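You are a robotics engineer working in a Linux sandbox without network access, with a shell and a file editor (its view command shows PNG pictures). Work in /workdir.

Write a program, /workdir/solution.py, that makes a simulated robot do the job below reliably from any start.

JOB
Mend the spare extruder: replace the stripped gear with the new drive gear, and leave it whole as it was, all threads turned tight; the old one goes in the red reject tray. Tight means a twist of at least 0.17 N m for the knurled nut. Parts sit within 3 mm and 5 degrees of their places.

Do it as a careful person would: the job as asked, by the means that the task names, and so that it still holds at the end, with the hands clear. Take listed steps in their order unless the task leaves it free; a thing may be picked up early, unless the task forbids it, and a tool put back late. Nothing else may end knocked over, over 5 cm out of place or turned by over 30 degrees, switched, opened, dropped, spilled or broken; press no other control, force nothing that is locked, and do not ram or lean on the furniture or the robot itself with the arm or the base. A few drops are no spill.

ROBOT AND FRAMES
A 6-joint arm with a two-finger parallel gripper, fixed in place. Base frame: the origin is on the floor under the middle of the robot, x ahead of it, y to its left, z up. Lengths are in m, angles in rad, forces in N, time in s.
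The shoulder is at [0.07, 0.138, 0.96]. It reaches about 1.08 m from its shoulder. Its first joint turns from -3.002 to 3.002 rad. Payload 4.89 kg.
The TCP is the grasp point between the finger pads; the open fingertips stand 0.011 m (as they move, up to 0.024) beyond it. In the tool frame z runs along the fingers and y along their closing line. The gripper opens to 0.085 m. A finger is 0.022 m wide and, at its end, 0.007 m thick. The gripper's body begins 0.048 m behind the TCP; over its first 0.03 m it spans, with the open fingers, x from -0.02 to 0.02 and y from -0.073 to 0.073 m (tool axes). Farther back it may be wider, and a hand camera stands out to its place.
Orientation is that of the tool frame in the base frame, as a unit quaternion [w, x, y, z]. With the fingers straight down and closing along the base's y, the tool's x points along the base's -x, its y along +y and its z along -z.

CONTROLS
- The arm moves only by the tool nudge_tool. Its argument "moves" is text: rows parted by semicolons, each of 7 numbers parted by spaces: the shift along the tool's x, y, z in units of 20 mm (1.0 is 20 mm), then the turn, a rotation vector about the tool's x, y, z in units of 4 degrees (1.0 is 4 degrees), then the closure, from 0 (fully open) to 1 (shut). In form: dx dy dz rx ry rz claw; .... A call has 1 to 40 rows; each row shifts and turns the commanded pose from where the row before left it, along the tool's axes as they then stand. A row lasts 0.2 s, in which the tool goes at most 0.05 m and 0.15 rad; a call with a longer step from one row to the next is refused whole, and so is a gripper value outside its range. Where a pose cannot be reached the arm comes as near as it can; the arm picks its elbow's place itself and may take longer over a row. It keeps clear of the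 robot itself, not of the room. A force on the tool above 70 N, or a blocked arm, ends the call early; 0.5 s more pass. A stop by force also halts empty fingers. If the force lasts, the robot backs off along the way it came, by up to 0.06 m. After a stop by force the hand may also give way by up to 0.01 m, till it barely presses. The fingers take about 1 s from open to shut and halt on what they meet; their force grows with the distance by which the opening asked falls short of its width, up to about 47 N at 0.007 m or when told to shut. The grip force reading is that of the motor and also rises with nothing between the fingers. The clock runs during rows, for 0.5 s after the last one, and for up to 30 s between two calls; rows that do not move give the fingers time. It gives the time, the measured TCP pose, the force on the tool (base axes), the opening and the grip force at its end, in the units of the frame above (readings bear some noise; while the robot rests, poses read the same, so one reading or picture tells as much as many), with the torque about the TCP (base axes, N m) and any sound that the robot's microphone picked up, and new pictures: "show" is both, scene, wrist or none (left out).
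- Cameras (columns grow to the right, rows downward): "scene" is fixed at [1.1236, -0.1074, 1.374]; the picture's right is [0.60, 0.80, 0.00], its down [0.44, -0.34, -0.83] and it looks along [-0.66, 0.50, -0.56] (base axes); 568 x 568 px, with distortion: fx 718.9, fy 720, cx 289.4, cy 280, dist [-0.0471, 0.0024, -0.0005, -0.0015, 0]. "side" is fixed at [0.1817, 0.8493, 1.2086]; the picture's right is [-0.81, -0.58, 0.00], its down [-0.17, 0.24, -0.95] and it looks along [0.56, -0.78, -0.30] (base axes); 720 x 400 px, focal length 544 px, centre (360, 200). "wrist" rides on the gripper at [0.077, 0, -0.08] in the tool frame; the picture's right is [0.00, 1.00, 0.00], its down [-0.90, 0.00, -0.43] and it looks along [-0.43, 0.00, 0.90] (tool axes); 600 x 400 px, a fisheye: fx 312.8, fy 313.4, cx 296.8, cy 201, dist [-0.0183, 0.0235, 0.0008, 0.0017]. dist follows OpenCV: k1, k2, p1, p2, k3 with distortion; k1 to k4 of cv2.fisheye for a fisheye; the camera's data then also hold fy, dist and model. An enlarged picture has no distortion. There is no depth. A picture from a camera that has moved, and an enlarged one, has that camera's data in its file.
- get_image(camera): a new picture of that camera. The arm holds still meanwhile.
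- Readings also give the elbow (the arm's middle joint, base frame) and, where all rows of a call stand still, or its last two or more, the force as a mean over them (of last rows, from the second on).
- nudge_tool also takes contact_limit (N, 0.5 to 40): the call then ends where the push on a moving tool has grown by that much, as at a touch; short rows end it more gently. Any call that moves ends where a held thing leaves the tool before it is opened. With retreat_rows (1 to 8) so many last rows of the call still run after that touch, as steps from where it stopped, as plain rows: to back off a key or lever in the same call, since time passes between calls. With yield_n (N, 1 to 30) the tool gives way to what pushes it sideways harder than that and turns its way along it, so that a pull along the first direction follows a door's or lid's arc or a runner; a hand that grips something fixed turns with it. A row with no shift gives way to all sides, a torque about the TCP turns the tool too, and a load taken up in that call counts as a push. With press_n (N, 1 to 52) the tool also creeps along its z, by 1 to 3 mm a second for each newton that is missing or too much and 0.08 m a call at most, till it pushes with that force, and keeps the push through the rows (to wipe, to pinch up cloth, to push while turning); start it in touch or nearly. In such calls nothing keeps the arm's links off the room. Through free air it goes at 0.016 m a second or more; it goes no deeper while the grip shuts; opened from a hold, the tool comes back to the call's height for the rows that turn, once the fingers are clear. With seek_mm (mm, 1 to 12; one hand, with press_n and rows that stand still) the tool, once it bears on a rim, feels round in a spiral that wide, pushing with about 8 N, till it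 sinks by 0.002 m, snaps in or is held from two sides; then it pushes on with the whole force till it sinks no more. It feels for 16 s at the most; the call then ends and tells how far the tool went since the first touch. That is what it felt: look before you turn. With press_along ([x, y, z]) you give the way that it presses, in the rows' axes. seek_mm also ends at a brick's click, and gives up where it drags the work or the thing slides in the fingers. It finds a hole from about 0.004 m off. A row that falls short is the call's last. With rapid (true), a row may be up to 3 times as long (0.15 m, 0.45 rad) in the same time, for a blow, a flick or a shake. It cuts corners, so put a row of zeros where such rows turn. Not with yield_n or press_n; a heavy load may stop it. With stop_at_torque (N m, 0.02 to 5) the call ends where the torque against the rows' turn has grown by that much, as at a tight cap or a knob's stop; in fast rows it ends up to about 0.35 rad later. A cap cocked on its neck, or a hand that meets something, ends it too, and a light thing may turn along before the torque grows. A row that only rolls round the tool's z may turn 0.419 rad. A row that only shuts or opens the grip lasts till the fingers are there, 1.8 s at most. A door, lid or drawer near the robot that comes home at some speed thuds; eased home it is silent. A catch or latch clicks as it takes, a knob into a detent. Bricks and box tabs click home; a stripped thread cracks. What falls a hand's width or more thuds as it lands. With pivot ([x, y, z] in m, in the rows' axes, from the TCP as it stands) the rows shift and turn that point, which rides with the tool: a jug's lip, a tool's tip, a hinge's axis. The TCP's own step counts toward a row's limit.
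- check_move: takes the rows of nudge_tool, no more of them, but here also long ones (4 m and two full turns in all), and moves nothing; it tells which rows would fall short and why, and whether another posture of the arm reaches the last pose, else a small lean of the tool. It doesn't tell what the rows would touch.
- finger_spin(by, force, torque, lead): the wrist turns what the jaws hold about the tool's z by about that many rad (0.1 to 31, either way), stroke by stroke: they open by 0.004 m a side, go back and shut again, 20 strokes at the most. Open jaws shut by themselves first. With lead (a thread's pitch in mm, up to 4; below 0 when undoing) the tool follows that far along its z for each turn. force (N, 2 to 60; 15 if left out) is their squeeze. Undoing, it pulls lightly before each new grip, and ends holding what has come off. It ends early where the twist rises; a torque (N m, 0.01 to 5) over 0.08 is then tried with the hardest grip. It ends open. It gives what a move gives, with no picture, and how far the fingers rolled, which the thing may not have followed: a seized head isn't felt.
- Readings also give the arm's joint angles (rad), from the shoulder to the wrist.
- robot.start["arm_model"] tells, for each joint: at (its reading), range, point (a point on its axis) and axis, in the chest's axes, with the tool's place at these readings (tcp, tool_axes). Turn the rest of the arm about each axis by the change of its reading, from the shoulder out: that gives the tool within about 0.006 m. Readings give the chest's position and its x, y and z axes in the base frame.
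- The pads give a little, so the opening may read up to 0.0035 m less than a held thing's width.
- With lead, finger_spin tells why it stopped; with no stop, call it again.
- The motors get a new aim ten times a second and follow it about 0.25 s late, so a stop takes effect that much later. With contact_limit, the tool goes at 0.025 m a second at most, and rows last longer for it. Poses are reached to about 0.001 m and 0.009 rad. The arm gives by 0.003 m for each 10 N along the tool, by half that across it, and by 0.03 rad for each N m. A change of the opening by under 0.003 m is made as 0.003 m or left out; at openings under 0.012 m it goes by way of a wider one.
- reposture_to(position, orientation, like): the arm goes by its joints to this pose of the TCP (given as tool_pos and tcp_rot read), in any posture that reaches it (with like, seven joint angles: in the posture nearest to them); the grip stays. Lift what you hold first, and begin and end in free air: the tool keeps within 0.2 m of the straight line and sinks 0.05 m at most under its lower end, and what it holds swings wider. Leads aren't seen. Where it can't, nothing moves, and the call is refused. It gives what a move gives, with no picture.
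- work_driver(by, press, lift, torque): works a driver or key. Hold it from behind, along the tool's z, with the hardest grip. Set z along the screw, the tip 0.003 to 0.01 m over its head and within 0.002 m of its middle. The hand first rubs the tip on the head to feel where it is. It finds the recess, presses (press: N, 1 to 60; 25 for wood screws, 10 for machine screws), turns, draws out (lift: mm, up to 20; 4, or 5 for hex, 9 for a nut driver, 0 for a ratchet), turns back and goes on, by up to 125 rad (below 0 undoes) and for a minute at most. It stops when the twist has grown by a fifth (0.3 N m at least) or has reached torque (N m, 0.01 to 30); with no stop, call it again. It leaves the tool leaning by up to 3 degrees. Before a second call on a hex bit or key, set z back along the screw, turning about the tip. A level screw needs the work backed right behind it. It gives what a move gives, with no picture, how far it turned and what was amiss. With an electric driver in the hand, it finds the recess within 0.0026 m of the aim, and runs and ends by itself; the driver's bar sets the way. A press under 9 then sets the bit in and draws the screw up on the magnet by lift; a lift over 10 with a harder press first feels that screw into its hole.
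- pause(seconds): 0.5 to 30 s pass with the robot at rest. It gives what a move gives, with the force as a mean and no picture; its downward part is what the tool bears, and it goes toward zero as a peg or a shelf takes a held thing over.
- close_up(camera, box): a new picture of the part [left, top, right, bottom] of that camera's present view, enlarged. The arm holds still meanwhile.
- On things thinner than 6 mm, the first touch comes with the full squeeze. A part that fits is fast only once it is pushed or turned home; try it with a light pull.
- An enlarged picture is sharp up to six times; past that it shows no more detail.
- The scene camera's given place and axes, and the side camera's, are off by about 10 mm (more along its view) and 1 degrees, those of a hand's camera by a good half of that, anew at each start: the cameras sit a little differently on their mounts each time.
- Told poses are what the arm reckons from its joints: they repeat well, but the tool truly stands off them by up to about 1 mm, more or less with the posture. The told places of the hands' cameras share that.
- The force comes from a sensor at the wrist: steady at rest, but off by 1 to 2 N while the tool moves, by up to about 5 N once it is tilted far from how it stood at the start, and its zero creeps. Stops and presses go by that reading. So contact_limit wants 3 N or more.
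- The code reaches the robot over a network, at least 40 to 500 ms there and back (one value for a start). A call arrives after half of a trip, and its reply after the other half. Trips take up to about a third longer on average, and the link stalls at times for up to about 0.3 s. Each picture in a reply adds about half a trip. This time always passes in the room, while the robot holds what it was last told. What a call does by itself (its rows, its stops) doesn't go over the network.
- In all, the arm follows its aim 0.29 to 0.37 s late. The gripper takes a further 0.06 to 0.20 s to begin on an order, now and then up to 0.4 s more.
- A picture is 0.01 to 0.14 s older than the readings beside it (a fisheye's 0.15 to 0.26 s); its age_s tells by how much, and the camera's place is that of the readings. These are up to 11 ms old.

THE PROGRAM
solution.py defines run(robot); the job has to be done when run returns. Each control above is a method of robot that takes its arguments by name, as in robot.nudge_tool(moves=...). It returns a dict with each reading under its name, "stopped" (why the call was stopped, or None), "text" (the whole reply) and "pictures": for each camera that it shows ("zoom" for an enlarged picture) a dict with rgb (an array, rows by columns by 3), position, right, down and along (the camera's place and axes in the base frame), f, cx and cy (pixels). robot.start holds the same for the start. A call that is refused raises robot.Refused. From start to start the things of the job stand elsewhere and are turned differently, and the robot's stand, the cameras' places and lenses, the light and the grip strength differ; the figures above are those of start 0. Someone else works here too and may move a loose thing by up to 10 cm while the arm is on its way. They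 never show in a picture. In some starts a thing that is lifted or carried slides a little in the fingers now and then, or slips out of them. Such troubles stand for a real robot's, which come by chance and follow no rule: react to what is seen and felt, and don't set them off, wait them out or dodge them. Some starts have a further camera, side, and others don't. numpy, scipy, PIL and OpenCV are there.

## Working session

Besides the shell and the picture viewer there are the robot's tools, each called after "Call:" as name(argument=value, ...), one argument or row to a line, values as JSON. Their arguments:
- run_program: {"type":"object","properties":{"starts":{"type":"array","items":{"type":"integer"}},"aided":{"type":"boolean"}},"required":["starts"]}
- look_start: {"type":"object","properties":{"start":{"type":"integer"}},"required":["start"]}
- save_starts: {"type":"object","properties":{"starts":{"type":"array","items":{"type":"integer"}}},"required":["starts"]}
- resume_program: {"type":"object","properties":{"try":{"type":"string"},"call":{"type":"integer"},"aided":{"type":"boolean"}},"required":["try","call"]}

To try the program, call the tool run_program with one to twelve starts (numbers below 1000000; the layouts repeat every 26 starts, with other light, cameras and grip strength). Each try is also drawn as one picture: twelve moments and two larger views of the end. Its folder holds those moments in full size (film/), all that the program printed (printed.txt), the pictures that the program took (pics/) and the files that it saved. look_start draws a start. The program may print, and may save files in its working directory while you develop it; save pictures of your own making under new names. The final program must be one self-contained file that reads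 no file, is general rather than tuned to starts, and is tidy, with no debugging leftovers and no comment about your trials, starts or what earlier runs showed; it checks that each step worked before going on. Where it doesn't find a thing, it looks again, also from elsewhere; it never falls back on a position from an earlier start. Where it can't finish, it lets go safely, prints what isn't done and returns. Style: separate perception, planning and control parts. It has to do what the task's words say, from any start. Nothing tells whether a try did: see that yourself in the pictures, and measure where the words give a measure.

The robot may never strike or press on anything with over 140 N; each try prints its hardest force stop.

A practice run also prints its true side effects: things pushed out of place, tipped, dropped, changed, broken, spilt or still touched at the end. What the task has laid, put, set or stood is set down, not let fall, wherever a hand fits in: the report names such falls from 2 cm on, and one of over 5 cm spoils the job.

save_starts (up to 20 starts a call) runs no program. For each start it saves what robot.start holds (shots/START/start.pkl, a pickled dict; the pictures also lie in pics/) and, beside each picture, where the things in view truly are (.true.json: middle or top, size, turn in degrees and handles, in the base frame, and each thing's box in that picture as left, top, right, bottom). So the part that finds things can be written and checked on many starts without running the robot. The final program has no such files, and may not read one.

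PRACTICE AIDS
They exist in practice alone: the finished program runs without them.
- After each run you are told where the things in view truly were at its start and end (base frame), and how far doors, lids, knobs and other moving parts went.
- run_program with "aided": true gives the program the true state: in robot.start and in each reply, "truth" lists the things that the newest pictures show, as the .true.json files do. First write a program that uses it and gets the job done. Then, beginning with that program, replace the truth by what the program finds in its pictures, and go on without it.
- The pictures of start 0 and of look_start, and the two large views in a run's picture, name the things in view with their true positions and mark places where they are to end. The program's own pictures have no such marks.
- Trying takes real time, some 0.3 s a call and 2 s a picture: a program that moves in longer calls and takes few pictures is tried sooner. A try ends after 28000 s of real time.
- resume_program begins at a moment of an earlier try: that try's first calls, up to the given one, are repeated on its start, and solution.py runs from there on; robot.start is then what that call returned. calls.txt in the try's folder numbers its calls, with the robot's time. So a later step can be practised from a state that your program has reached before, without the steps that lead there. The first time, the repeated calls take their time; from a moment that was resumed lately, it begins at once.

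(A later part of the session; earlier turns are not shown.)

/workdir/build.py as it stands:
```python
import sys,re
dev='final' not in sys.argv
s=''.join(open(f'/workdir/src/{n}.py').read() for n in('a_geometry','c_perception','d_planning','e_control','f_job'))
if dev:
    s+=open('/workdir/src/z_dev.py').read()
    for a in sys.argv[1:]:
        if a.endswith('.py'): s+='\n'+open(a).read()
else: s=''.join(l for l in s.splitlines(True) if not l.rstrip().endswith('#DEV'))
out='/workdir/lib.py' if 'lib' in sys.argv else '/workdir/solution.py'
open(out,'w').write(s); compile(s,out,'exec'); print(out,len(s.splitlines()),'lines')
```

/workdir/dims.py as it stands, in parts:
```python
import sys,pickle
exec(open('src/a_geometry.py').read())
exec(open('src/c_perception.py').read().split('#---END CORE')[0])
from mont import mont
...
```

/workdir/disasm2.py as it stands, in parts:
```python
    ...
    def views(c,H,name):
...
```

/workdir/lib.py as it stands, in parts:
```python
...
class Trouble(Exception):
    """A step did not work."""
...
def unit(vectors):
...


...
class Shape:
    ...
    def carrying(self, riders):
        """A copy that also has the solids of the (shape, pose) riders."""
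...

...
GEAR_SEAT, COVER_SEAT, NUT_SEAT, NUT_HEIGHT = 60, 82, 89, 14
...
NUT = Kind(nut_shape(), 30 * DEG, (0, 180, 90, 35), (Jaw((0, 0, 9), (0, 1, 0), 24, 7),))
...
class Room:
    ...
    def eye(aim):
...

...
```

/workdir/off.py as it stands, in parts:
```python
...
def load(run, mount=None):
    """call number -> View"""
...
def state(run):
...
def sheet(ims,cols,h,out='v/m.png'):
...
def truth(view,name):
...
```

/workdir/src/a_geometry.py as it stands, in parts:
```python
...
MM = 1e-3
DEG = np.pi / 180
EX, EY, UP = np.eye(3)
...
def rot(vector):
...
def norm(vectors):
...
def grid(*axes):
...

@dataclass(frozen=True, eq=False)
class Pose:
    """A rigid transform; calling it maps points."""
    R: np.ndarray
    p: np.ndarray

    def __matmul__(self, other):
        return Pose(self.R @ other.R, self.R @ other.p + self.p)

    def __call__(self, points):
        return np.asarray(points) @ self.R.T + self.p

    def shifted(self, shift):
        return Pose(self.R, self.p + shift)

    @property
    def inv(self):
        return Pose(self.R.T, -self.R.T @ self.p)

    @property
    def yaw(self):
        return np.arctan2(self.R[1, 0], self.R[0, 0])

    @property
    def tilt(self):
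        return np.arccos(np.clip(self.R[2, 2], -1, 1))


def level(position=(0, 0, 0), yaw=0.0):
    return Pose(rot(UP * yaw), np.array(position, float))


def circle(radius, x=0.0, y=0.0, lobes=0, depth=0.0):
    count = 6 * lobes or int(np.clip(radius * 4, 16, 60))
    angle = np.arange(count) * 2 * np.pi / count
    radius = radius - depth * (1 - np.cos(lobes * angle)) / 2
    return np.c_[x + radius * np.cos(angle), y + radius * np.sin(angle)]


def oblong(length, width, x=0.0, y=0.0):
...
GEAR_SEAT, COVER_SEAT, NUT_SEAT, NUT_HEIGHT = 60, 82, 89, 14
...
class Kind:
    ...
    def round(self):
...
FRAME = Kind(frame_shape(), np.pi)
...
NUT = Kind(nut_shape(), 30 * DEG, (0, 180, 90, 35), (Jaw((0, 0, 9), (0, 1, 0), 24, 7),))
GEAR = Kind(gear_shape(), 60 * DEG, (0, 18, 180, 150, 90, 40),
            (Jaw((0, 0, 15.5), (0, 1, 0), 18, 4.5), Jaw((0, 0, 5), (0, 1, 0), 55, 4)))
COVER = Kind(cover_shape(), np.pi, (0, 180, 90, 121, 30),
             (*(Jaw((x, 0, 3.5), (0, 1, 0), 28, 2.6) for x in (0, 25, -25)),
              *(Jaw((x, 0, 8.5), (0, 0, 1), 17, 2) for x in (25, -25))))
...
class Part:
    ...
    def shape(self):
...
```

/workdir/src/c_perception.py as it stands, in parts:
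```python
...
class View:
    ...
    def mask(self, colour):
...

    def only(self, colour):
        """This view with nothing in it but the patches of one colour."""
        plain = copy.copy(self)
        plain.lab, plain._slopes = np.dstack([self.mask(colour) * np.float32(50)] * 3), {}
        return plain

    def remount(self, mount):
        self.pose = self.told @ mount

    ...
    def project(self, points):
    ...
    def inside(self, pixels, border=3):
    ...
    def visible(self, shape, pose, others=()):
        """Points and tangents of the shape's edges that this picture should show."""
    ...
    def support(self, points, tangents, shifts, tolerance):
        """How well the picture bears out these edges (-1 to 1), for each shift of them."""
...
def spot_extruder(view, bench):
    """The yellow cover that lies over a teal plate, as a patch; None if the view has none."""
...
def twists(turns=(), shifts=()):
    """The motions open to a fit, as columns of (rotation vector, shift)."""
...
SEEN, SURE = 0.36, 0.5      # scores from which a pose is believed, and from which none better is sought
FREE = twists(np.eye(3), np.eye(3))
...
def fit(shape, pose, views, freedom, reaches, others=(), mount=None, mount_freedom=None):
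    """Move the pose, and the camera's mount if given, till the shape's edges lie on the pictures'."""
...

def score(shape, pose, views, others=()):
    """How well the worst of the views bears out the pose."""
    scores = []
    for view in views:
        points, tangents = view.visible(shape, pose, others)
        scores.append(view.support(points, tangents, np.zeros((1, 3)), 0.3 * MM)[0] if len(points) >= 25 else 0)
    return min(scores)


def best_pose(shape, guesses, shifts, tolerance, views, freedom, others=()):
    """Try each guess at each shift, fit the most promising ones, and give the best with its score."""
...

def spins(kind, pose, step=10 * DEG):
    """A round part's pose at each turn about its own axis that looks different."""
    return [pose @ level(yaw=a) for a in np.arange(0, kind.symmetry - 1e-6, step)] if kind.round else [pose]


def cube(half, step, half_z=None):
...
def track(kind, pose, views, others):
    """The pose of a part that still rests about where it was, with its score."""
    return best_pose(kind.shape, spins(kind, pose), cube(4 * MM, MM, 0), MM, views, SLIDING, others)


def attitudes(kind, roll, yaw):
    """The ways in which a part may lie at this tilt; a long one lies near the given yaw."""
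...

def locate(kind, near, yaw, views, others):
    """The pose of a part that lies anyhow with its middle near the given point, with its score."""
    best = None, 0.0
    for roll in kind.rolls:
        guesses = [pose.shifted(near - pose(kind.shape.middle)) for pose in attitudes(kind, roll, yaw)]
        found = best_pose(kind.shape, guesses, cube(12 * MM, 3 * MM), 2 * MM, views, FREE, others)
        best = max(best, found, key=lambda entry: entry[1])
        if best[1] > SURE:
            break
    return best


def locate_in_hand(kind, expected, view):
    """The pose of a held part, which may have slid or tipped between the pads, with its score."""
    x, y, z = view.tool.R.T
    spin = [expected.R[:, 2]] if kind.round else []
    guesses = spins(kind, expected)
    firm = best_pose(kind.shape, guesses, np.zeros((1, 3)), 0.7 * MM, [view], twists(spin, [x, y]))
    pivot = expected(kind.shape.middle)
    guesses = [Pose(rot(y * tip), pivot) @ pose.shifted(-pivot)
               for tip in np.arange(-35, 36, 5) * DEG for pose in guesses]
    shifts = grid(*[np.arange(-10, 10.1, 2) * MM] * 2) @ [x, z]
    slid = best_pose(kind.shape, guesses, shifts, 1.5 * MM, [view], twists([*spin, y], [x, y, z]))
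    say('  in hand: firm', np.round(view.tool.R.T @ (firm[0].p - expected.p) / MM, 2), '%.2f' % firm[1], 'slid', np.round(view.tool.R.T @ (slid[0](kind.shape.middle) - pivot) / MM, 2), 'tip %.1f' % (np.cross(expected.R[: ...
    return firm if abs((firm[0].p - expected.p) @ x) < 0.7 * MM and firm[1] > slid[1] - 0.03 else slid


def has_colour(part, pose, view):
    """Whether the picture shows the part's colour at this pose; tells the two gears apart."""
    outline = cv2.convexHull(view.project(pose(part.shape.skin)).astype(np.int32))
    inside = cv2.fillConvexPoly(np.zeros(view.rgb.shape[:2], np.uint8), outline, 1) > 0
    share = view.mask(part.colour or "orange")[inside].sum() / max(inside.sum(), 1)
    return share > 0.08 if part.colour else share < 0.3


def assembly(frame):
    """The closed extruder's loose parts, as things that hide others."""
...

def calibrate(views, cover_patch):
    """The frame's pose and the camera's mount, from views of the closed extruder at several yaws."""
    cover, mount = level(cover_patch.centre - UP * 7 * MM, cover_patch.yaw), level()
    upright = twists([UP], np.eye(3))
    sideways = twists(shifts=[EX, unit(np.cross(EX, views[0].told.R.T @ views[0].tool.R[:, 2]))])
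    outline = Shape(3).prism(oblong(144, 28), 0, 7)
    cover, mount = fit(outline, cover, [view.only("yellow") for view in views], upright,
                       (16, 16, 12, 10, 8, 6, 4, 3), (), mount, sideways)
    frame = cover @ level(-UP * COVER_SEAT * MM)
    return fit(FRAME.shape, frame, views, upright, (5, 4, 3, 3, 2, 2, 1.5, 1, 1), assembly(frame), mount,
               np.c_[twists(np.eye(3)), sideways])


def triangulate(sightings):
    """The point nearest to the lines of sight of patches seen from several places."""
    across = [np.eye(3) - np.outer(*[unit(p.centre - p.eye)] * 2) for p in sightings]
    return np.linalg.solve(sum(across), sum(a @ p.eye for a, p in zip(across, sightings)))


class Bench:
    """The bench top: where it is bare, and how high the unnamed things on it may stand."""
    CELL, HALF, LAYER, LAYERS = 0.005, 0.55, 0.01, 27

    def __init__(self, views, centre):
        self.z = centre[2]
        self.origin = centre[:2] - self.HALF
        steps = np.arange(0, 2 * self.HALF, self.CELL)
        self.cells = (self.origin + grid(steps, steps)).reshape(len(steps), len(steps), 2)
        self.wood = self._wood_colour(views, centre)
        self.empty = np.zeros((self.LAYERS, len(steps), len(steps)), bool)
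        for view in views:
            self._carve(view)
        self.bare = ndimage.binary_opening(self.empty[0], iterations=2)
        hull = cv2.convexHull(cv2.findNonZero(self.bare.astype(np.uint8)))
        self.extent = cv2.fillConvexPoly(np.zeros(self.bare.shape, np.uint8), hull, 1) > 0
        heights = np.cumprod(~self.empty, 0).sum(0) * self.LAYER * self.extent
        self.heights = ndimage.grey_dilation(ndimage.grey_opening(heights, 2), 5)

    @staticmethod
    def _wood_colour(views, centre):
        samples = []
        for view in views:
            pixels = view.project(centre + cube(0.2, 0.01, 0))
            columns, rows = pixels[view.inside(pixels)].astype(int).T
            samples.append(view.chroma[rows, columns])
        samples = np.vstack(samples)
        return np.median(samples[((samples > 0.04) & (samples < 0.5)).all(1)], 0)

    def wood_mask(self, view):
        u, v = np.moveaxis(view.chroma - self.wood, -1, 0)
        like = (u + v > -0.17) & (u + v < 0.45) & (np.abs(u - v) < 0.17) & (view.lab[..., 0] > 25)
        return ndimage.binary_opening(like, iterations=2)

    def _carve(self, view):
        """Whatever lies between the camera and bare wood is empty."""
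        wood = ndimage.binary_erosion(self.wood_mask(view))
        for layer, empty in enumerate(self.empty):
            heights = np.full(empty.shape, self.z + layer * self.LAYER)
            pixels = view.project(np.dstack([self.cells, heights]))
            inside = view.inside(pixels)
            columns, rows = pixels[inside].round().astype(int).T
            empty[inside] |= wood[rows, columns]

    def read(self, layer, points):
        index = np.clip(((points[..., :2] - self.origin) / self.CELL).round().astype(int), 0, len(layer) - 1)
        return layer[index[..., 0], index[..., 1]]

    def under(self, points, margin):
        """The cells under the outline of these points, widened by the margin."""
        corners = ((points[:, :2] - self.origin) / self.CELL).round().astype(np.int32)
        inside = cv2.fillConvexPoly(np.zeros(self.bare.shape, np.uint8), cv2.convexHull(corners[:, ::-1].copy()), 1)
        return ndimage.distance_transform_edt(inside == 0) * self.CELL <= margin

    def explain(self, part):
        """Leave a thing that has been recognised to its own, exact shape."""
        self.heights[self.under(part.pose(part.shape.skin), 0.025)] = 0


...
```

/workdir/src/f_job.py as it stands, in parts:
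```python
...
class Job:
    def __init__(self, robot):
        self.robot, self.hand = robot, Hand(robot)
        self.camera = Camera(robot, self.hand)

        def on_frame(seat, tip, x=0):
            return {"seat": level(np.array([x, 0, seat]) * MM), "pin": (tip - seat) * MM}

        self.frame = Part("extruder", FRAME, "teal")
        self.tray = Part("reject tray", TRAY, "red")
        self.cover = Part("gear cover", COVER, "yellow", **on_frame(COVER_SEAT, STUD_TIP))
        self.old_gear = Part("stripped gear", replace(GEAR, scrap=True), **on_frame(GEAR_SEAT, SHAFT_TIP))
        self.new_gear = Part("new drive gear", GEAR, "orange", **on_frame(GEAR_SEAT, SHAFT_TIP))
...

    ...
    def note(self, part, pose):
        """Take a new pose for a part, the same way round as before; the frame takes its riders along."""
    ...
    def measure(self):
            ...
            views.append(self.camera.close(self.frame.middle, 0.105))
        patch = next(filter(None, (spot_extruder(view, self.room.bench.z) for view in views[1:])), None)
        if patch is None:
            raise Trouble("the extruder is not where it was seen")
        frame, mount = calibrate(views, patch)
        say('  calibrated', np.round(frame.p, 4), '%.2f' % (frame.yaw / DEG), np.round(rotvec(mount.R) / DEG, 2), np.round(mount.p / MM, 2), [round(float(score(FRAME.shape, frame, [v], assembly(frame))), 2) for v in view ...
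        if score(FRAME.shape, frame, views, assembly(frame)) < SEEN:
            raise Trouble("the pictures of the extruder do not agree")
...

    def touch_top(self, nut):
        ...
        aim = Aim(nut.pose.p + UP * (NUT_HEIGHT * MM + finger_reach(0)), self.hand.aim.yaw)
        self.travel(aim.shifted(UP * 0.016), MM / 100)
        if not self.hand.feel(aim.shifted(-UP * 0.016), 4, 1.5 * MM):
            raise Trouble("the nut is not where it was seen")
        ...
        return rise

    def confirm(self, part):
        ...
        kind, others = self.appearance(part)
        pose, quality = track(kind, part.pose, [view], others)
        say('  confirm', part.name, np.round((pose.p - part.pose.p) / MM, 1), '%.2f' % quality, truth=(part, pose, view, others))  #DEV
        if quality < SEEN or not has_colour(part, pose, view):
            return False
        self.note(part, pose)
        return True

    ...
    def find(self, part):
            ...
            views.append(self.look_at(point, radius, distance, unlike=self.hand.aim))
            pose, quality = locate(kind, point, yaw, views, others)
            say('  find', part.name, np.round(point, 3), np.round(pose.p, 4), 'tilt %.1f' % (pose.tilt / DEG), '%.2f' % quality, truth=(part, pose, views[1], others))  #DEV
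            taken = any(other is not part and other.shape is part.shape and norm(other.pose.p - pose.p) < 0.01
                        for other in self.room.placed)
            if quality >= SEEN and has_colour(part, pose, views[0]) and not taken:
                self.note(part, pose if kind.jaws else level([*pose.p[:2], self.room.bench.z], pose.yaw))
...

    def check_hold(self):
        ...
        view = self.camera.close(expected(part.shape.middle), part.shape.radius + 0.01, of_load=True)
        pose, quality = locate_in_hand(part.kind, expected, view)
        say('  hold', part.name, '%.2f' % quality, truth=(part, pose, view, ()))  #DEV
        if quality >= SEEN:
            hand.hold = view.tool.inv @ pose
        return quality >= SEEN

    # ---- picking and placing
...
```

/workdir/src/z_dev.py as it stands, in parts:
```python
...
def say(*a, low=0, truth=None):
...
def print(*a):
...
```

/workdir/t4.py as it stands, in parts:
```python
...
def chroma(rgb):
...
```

View /workdir/v/m2.png

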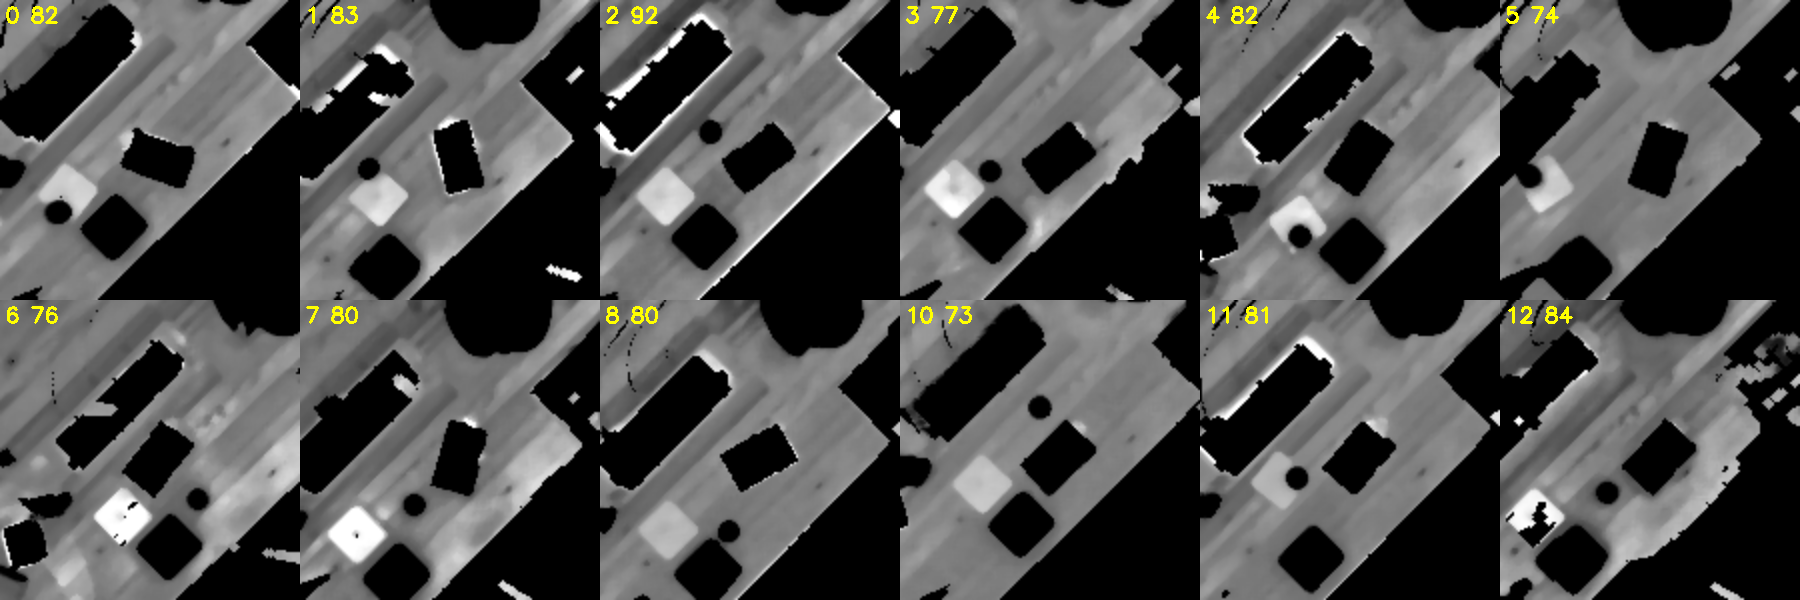

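```bash
cd /workdir && python3 - <<'EOF'
s=open('src/c_perception.py').read()
def rep(a,b,n=1):
    global s
    assert s.count(a)>=1,a
    s=s.replace(a,b)
a=s.index('def score(shape'); b=s.index('def spins(')
s=s[:a]+'''@dataclass(frozen=True, eq=False)
class Match:
    """A pose with its score in the worst view, and the evidence summed over all edges in all views."""
    pose: Pose
    score: float
    evidence: float


def judge(shape, pose, views, others=()):
    scores, evidence = [], 0.0
    for view in views:
        points, tangents = view.visible(shape, pose, others)
        scores.append(view.support(points, tangents, np.zeros((1, 3)), 0.3 * MM)[0] if len(points) >= 25 else 0)
        evidence += len(points) * (scores[-1] - 0.25)
    return Match(pose, min(scores), evidence)


def strongest(matches):
    return max(matches, key=lambda match: match.evidence)


def best_match(shape, guesses, shifts, tolerance, views, freedom, others=()):
    """Try each guess at each shift, fit the most promising ones, and give the best."""
    ranked = []
    for guess in guesses:
        total = np.zeros(len(shifts))
        for view in views:
            points, tangents = view.visible(shape, guess, others)
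            if len(points) >= 25:
                few = np.linspace(0, len(points) - 1, min(len(points), 80)).astype(int)
                total += view.support(points[few], tangents[few], shifts, tolerance)
        ranked.append((total.max(), guess.shifted(shifts[total.argmax()])))
    ranked.sort(key=lambda entry: -entry[0])
    reaches = np.maximum(np.array([2, 1.5, 1, 0.7, 0.5, 0, 0]) * tolerance / MM, 0.7)
    return strongest(judge(shape, fit(shape, pose, views, freedom, reaches, others), views, others)
                     for _, pose in ranked[:6])


'''+s[b:]
rep('''    """The pose of a part that still rests about where it was, with its score."""
    return best_pose(''','''    """Match a part that still rests about where it was."""
    return best_match(''')
a=s.index('def locate(kind'); b=s.index('def has_colour(')
s=s[:a]+'''def locate(kind, near, yaw, views, others):
    """Match a part that lies anyhow, with its middle near the given point."""
    matches = []
    for roll in kind.rolls:
        guesses = [pose.shifted(near - pose(kind.shape.middle)) for pose in attitudes(kind, roll, yaw)]
        matches.append(best_match(kind.shape, guesses, cube(12 * MM, 3 * MM), 2 * MM, views, FREE, others))
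        say('    roll', roll, 'tilt %.0f' % (matches[-1].pose.tilt / DEG), '%.2f %.0f' % (matches[-1].score, matches[-1].evidence))  #DEV
        if len(matches) >= 2 and strongest(matches).score > SURE:
            break
    return strongest(matches)


def locate_in_hand(kind, expected, view):
    """Match a held part, which may have slid or tipped between the pads."""
    x, y, z = view.tool.R.T
    spin = [expected.R[:, 2]] if kind.round else []
    guesses = spins(kind, expected)
    firm = best_match(kind.shape, guesses, np.zeros((1, 3)), 0.7 * MM, [view], twists(spin, [x, y]))
    pivot = expected(kind.shape.middle)
    guesses = [Pose(rot(y * tip), pivot) @ pose.shifted(-pivot)
               for tip in np.arange(-35, 36, 5) * DEG for pose in guesses]
    shifts = grid(*[np.arange(-10, 10.1, 2) * MM] * 2) @ [x, z]
    slid = best_match(kind.shape, guesses, shifts, 1.5 * MM, [view], twists([*spin, y], [x, y, z]))
    say('  in hand: firm', np.round(view.tool.R.T @ (firm.pose.p - expected.p) / MM, 2), '%.2f' % firm.score, 'slid', np.round(view.tool.R.T @ (slid.pose(kind.shape.middle) - pivot) / MM, 2), 'tip %.1f' % (np.cross(expected.R[:, 2], slid.pose.R[:, 2]) @ y / DEG), '%.2f' % slid.score)  #DEV
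    return firm if abs((firm.pose.p - expected.p) @ x) < 0.7 * MM and firm.score > slid.score - 0.03 else slid


'''+s[b:]
rep('''    """Whether the picture shows the part's colour at this pose; tells the two gears apart."""
''','''    """Whether the picture shows the part's colour at this pose; tells the two gears apart."""
    if part.shape is not GEAR.shape:
        return True
''')
rep('''    share = view.mask(part.colour or "orange")[inside].sum() / max(inside.sum(), 1)
    return share > 0.08 if part.colour else share < 0.3
''','''    return (view.mask("orange")[inside].sum() > 0.25 * inside.sum()) == (part.colour == "orange")
''')
rep('''    frame = cover @ level(-UP * COVER_SEAT * MM)
''','''    frame = cover @ level(-UP * COVER_SEAT * MM)
    lengthwise = [frame @ level(EX * x * MM) for x in range(-24, 25, 3)]
    frame = strongest(judge(FRAME.shape, fit(FRAME.shape, pose, views, upright, (3, 2, 1.5), assembly(frame)),
                            views, assembly(frame)) for pose in lengthwise).pose
''')
a=s.index('class Bench:'); b=s.index('    def read(self')
s=s[:a]+'''class Bench:
    """The bench top: where it is bare, and how high the unnamed things on it may stand."""
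    CELL, HALF, LAYER, LAYERS = 0.005, 0.55, 0.01, 27
    BOARD_SIZE, BOARD_HEIGHT, PEG_HEIGHT = 0.11, 0.009, 0.03

    def __init__(self, views, centre):
        self.z = centre[2]
        self.origin = centre[:2] - self.HALF
        steps = np.arange(0, 2 * self.HALF, self.CELL)
        self.cells = (self.origin + grid(steps, steps)).reshape(len(steps), len(steps), 2)
        self.wood = self._wood_colour(views, centre)
        masks = [ndimage.binary_erosion(self.wood_mask(view)) for view in views]
        votes = np.array([self._from_above(view, mask, 0) for view, mask in zip(views, masks)])
        wooden = ndimage.binary_opening(np.nansum(votes, 0) > 0.45 * np.isfinite(votes).sum(0), iterations=2)
        pieces, _ = ndimage.label(wooden)
        wooden = pieces == np.bincount(pieces[wooden]).argmax()
        hull = cv2.convexHull(cv2.findNonZero(wooden.astype(np.uint8)))
        self.extent = cv2.fillConvexPoly(np.zeros(wooden.shape, np.uint8), hull, 1) > 0
        self.ground = self._parts_board(views, wooden)
        self.bare = wooden & (self.ground == 0)
        # Whatever lies between the camera and bare wood is empty.
        filled = [~np.any([self._from_above(view, mask, layer * self.LAYER) > 0 for view, mask in zip(views, masks)], 0)
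                  for layer in range(self.LAYERS)]
        heights = np.cumprod(filled, 0).sum(0) * self.LAYER * ndimage.binary_erosion(self.extent, iterations=4)
        self.heights = np.maximum(ndimage.grey_dilation(ndimage.grey_opening(heights, 2), 5), self.ground)

    @staticmethod
    def _wood_colour(views, centre):
        samples = []
        for view in views:
            pixels = view.project(centre + cube(0.2, 0.01, 0))
            columns, rows = pixels[view.inside(pixels)].astype(int).T
            samples.append(view.chroma[rows, columns])
        samples = np.vstack(samples)
        return np.median(samples[((samples > 0.04) & (samples < 0.5)).all(1)], 0)

    def wood_mask(self, view):
        u, v = np.moveaxis(view.chroma - self.wood, -1, 0)
        like = (u + v > -0.17) & (u + v < 0.45) & (np.abs(u - v) < 0.17) & (view.lab[..., 0] > 25)
        return ndimage.binary_opening(like, iterations=2)

    def _from_above(self, view, image, height):
        """An image of a view, laid out on the cells at some height over the bench; NaN where unseen."""
        pixels = view.project(np.dstack([self.cells, np.full(self.cells.shape[:2], self.z + height)]))
        values = cv2.remap(image.astype(np.float32), pixels.astype(np.float32), None, cv2.INTER_NEAREST)
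        return np.where(view.inside(pixels), values, np.nan)

    def _parts_board(self, views, wooden):
        """Heights of the square board with its peg, whose wood is yellower than the bench's."""
        hues = [self._from_above(view, np.arctan2(view.lab[..., 2], view.lab[..., 1]), self.BOARD_HEIGHT)
                for view in views]
        hue = np.ma.median(np.ma.masked_invalid(hues), 0).filled(0)
        yellower = (np.clip(hue - np.median(hue[wooden]), -0.05, 0.15) * wooden).astype(np.float32)
        best = 0.0, np.zeros(wooden.shape)
        for yaw in np.arange(0, 90, 5) * DEG:
            def ring(offsets):
                return np.abs(offsets @ rot(UP * yaw)[:2, :2]).max(-1) - self.BOARD_SIZE / 2

            beyond = ring(cube(0.1, self.CELL, 0)[:, :2]).reshape(41, 41)
            inner, outer = beyond < 0, (beyond > 0) & (beyond < 0.02)
            contrast = cv2.filter2D(yellower, -1, inner / inner.sum() - outer / outer.sum())
            if contrast.max() > max(best[0], 0.03):
                offsets = self.cells - self.cells.reshape(-1, 2)[contrast.argmax()]
                best = contrast.max(), np.where(norm(offsets) < 0.008, self.PEG_HEIGHT,
                                                self.BOARD_HEIGHT * (ring(offsets) < 0.002))
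        say('  board contrast %.3f' % best[0])  #DEV
        return best[1]

'''+s[b:]
rep('''        self.heights[self.under(part.pose(part.shape.skin), 0.025)] = 0
''','''        under = self.under(part.pose(part.shape.skin), 0.025)
        self.heights[under] = self.ground[under]
''')
open('src/c_perception.py','w').write(s)

s=open('src/a_geometry.py').read()
rep('(0, 18, 180, 150, 90, 40)','(0, 180, 18, 150, 90, 40)')
open('src/a_geometry.py','w').write(s)

s=open('src/f_job.py').read()
rep("[round(float(score(FRAME.shape, frame, [v], assembly(frame))), 2) for v in views]","[round(float(judge(FRAME.shape, frame, [v], assembly(frame)).score), 2) for v in views]")
rep("if score(FRAME.shape, frame, views, assembly(frame)) < SEEN:","if judge(FRAME.shape, frame, views, assembly(frame)).score < SURE:")
rep("aim.shifted(UP * 0.016), MM / 100","aim.shifted(UP * 0.026), MM / 100")
rep("aim.shifted(-UP * 0.016), 4, 1.5 * MM","aim.shifted(-UP * 0.026), 4, 1.5 * MM")
rep('''        pose, quality = track(kind, part.pose, [view], others)
        say('  confirm', part.name, np.round((pose.p - part.pose.p) / MM, 1), '%.2f' % quality, truth=(part, pose, view, others))  #DEV
        if quality < SEEN or not has_colour(part, pose, view):
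            return False
        self.note(part, pose)
''','''        match = track(kind, part.pose, [view], others)
        say('  confirm', part.name, np.round((match.pose.p - part.pose.p) / MM, 1), '%.2f' % match.score, truth=(part, match.pose, view, others))  #DEV
        if match.score < SEEN or not has_colour(part, match.pose, view):
            return False
        self.note(part, match.pose)
''')
rep('''            pose, quality = locate(kind, point, yaw, views, others)
''','''            match = locate(kind, point, yaw, views, others)
            pose = match.pose
''')
rep("'%.2f' % quality, truth=(part, pose, views[1], others))","'%.2f' % match.score, truth=(part, pose, views[1], others))")
rep("if quality >= SEEN and has_colour","if match.score >= SEEN and has_colour")
rep('''        pose, quality = locate_in_hand(part.kind, expected, view)
        say('  hold', part.name, '%.2f' % quality, truth=(part, pose, view, ()))  #DEV
        if quality >= SEEN:
            hand.hold = view.tool.inv @ pose
        return quality >= SEEN
''','''        match = locate_in_hand(part.kind, expected, view)
        say('  hold', part.name, '%.2f' % match.score, truth=(part, match.pose, view, ()))  #DEV
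        if match.score >= SEEN:
            hand.hold = view.tool.inv @ match.pose
        return match.score >= SEEN
''')
open('src/f_job.py','w').write(s)
EOF
python3 build.py lib; cat > t1.py <<'EOF'
from off import *
lib.say=lambda *a,**k: print(*a,end=' ')
import warnings
def ortho(V,c,b):
    v=V[c]; px=v.project(np.dstack([b.cells,np.full(b.bare.shape,b.z)])).astype(np.float32)
    return cv2.remap(v.rgb,px,None,cv2.INTER_LINEAR), v.inside(px)
ims=[]
for s in map(int,sys.argv[2:]):
    run=f'runs/{sys.argv[1]}_start{s}'; mount,poses,b=state(run); V=load(run)
    w=[c for c,k in zip(V.calls,V.cams) if k=='wrist'][:6]
    z=[c for c,k in zip(V.calls,V.cams) if k=='zoom'][:4]
    t=time.time(); views=[V[c] for c in z]
    patch = next(filter(None, (spot_extruder(view, b.z) for view in views[1:])), None)
    frame,mount=calibrate(views,patch); T=truth(views[0],'gear cover')[0]['centre']
    print(s,np.round((frame.p[:2]-T[:2])/MM,1),'%.2f'%judge(FRAME.shape,frame,views,assembly(frame)).score,'%.1fs'%(time.time()-t),end=' ')
    for c in w: V[c].remount(state(run)[0])
    t=time.time(); b=Bench([V[c] for c in w],np.r_[frame.p[:2],0.82]); print('%.1fs'%(time.time()-t))
    O=[ortho(V,c,b) for c in w]; A=np.array([np.where(m[...,None],o,np.nan) for o,m in O])
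    with warnings.catch_warnings():
        warnings.simplefilter('ignore'); im=np.nan_to_num(np.nanmedian(A,0)).astype(np.uint8)
    im=cv2.resize(im,None,fx=2,fy=2); 
    bare=cv2.resize(b.bare.astype(np.uint8),None,fx=2,fy=2,interpolation=0)
    cs=cv2.findContours(bare,cv2.RETR_LIST,cv2.CHAIN_APPROX_NONE)[0]; cv2.drawContours(im,cs,-1,(0,255,0),1)
    h=cv2.resize(b.heights,None,fx=2,fy=2,interpolation=0)
    for lev,col in((0.025,(0,0,255)),(0.1,(255,0,255))):
        cs=cv2.findContours((h>lev).astype(np.uint8),cv2.RETR_LIST,cv2.CHAIN_APPROX_NONE)[0]; cv2.drawContours(im,cs,-1,col,1)
    im=np.ascontiguousarray(im[::-1,::-1]); cv2.putText(im,str(s),(5,22),0,0.7,(255,255,0),2); ims.append(im)
sheet(ims,4,400,'v/m2.png')
EOF
python3 t1.py 023 0 1 2 3 4 5 6 7 8 10 11 12
cat > t2.py <<'EOF'
from off import *
lib.say=lambda *a,**k: print(*a)
mount=Pose(rot(np.array([-0.47,-0.77,-0.03])*DEG),np.array([2.73,-6.07,0.75])*MM)
V=load('runs/022_start9',mount)
t=time.time(); m=locate(COVER,np.array([0.879,0.223,0.828]),-141*DEG,[V[188],V[190]],[]); print(m.pose.p,m.score,time.time()-t)
t=time.time(); m=locate(COVER,np.array([0.897,0.217,0.828]),120*DEG,[V[132],V[176]],[]); print(m.pose.p,m.score,time.time()-t)
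t=time.time(); m=locate(GEAR,np.array([0.816,0.406,0.83]),120*DEG,[V[37] if 37 in V.calls else V[36],V[39]],[]); print(m.pose.p,m.score,time.time()-t)
EOF
python3 t2.py
```

```text
/workdir/lib.py 1938 lines
0 [0.9 0.2] 0.68 1.2s   board contrast 0.126 1.1s
1 [-0.3 -0.5] 0.68 1.1s   board contrast 0.138 1.1s
2 [-0.3  0.6] 0.66 1.1s   board contrast 0.158 1.0s
3 [-7.2 10. ] 0.49 1.1s   board contrast 0.153 1.1s
4 [-12.    5.5] 0.43 1.2s   board contrast 0.100 1.1s
5 [-0.2  0.3] 0.67 1.2s   board contrast 0.087 1.1s
6 [ 0.8 -0.1] 0.67 1.2s   board contrast 0.099 1.1s
7 [-0.1  0.5] 0.66 1.1s   board contrast 0.089 1.1s
8 [-0.5  0.6] 0.59 1.2s   board contrast 0.146 1.1s
10 [-1.  -0.3] 0.66 1.1s   board contrast 0.135 1.1s
11 [ 6.3 -5.1] 0.47 1.2s   board contrast 0.103 1.1s
12 [-0.2 -0.6] 0.69 1.2s   board contrast 0.096 1.1s
    roll 0 tilt 0 0.60 214
    roll 180 tilt 180 0.80 237
[0.87514924 0.22287908 0.83695498] 0.7971490228096686 1.4224226474761963
    roll 0 tilt 0 0.73 220
    roll 180 tilt 180 0.82 187
[0.89692079 0.21668867 0.82005821] 0.7260385801544902 1.2936956882476807
    roll 0 tilt 0 0.65 163
    roll 180 tilt 180 0.51 95
[0.8126195  0.40610964 0.8288803 ] 0.6540033220509157 0.39379072189331055
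```

View /workdir/v/m2.png

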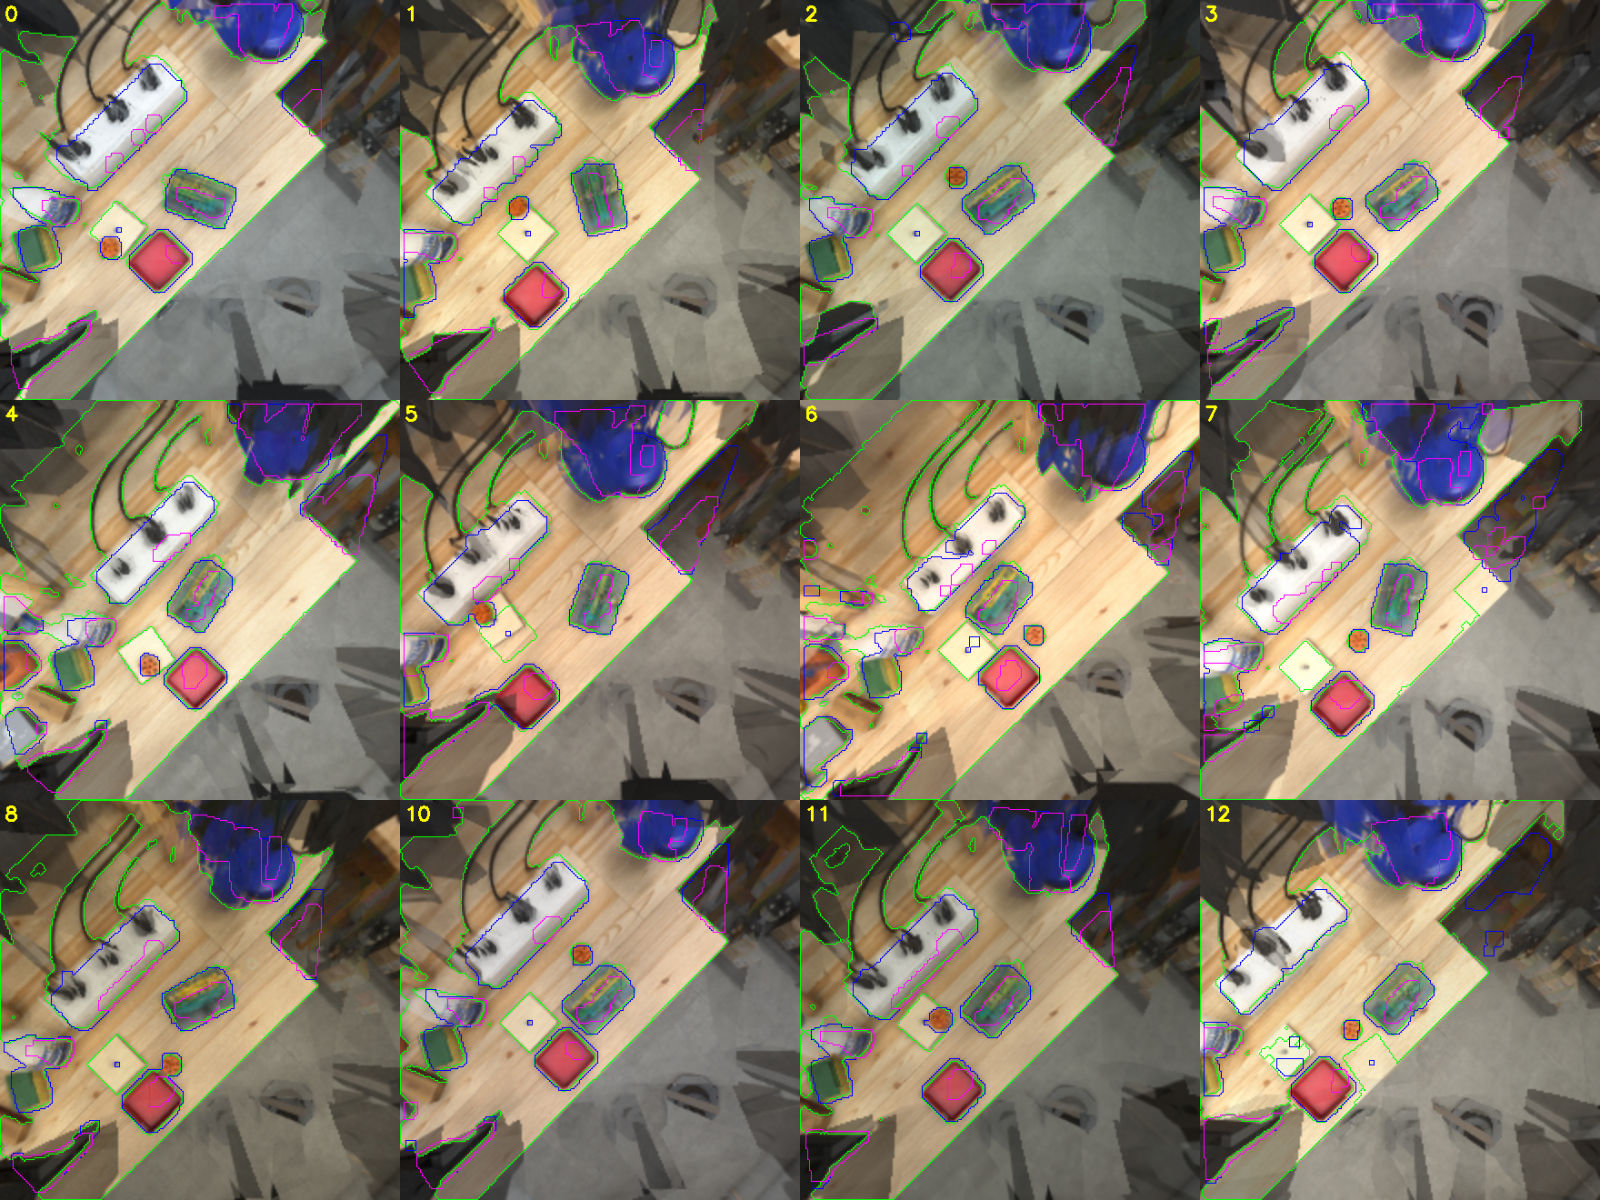

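```bash
cd /workdir && python3 - <<'EOF'
s=open('src/c_perception.py').read()
def rep(a,b,n=1):
    global s
    assert s.count(a)>=1,a
    s=s.replace(a,b)
a=s.index('def calibrate('); b=s.index('def triangulate(')
s=s[:a]+'''def calibrate(views, frame):
    """The frame's pose and the camera's mount, from a rough pose and views of the closed extruder at several yaws."""
    upright = twists([UP], np.eye(3))
    sideways = twists(shifts=[EX, unit(np.cross(EX, views[0].told.R.T @ views[0].tool.R[:, 2]))])
    cover = frame @ level(UP * COVER_SEAT * MM)
    shape = COVER.shape.carrying([(shape, cover.inv @ pose) for shape, pose in assembly(frame) if shape is NUT.shape])
    guesses = [cover @ level(yaw=turn * DEG) for turn in (0, 3, -3, 6, -6)]
    seen = [best_match(shape, guesses, cube(0.027, 0.003, 0.018), 2 * MM, [view], upright).pose for view in views]
    # Each view sees the cover displaced by the mount's error, which turns with the hand.
    rows = np.vstack([np.c_[np.eye(3), -view.told.R @ sideways[3:]] for view in views])
    solution = np.linalg.lstsq(rows, np.concatenate([pose.p for pose in seen]), rcond=None)[0]
    frame = level(solution[:3] - UP * COVER_SEAT * MM, np.angle(sum(np.exp(1j * pose.yaw) for pose in seen)))
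    return fit(FRAME.shape, frame, views, upright, (4, 3, 3, 2, 2, 1.5, 1, 1), assembly(frame),
               level(sideways[3:] @ solution[3:]), np.c_[twists(np.eye(3)), sideways])


'''+s[b:]
a=s.index('    def only(self'); b=s.index('    def remount(')
s=s[:a]+s[b:]
a=s.index('    def _parts_board('); b=s.index('    def read(self')
s=s[:a]+'''    def _parts_board(self, views, wooden):
        """Heights of the square board with its peg, whose wood is yellower than the bench's on all four sides."""
        lab = [[self._from_above(view, view.lab[..., i], self.BOARD_HEIGHT) for view in views] for i in (1, 2)]
        a, b = np.ma.median(np.ma.masked_invalid(lab), 1).filled(0)
        hue = np.arctan2(b, a)
        yellower = (np.clip(hue - np.median(hue[wooden]), 0, 0.25) * (b > 5)).astype(np.float32)
        half, best = self.BOARD_SIZE / 2, (0.03, np.zeros(wooden.shape))
        for yaw in np.arange(0, 90, 5) * DEG:
            axes = rot(UP * yaw)[:2, :2]
            x, y = (cube(0.1, self.CELL, 0)[:, :2] @ axes).T.reshape(2, 41, 41)
            strips = [(np.abs(u - half - 0.01) < 0.01) & (np.abs(v) < half) for u, v in ((x, y), (-x, y), (y, x), (-y, x))]
            inside, *sides = (cv2.filter2D(yellower, -1, area / area.sum())
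                              for area in (np.maximum(np.abs(x), np.abs(y)) < half, *strips))
            contrast = (inside - (np.max(sides, 0) + np.mean(sides, 0)) / 2) * self.extent
            if contrast.max() > best[0]:
                apart = np.abs((self.cells - self.cells.reshape(-1, 2)[contrast.argmax()]) @ axes).max(-1)
                best = contrast.max(), np.select([apart < 0.008, apart < half + 0.002], [self.PEG_HEIGHT, self.BOARD_HEIGHT])
        say('  board contrast %.3f' % best[0])  #DEV
        return best[1]

'''+s[b:]
open('src/c_perception.py','w').write(s)
s=open('src/f_job.py').read()
rep('''        patch = next(filter(None, (spot_extruder(view, self.room.bench.z) for view in views[1:])), None)
        if patch is None:
            raise Trouble("the extruder is not where it was seen")
        frame, mount = calibrate(views, patch)
''','''        frame, mount = calibrate(views, self.frame.pose)
''')
open('src/f_job.py','w').write(s)
s=open('t1.py').read()
rep('''    patch = next(filter(None, (spot_extruder(view, b.z) for view in views[1:])), None)
    frame,mount=calibrate(views,patch)''','''    S=list(filter(None,(spot_extruder(V[c],0.82) for c in w))); c0=triangulate(S)-UP*NUT_SEAT*MM; f0=level(c0,np.angle(sum(np.exp(2j*p.yaw) for p in S))/2)
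    frame,mount=calibrate(views,f0); print(len(S),np.round((f0.p-frame.p)/MM),'%.1f'%((f0.yaw-frame.yaw)/DEG),end=' ')''')
open('t1.py','w').write(s)
EOF
python3 build.py lib; python3 t1.py 023 0 1 2 3 4 5 6 7 8 10 11 12
```

```text
/workdir/lib.py 1928 lines
6 [-1. -1. 12.] 0.9 0 [0.9 0.2] 0.68 1.7s   board contrast 0.200 1.4s
6 [ 3. -1.  4.] -1.1 1 [-0.3 -0.4] 0.68 1.4s   board contrast 0.176 1.4s
6 [-2. -3.  2.] 0.3 2 [-0.3  0.6] 0.66 1.4s   board contrast 0.204 1.4s
6 [-1. -2. -6.] -0.1 3 [0.5 0.3] 0.70 1.4s   board contrast 0.197 1.4s
6 [-1. -2.  2.] -0.3 4 [-1.6 -1.2] 0.66 1.4s   board contrast 0.178 1.4s
6 [ 3. -1.  0.] -0.1 5 [-0.2  0.3] 0.67 1.4s   board contrast 0.169 1.3s
6 [ 1. -3. -4.] 0.1 6 [ 0.8 -0.1] 0.67 1.4s   board contrast 0.214 1.3s
6 [ 1.  1. -6.] 0.2 7 [-0.1  0.5] 0.66 1.4s   board contrast 0.198 1.4s
6 [-2.  2. -1.] 1.1 8 [-0.5  0.6] 0.59 1.4s   board contrast 0.149 1.3s
6 [-2.  1.  6.] -0.8 10 [-1.  -0.4] 0.66 1.5s   board contrast 0.194 1.4s
6 [-1.  3.  8.] 1.0 11 [-0.   0.4] 0.63 1.5s   board contrast 0.154 1.5s
6 [-0.  2. -9.] 1.2 12 [-0.2 -0.6] 0.68 1.5s   board contrast 0.223 1.4s
```

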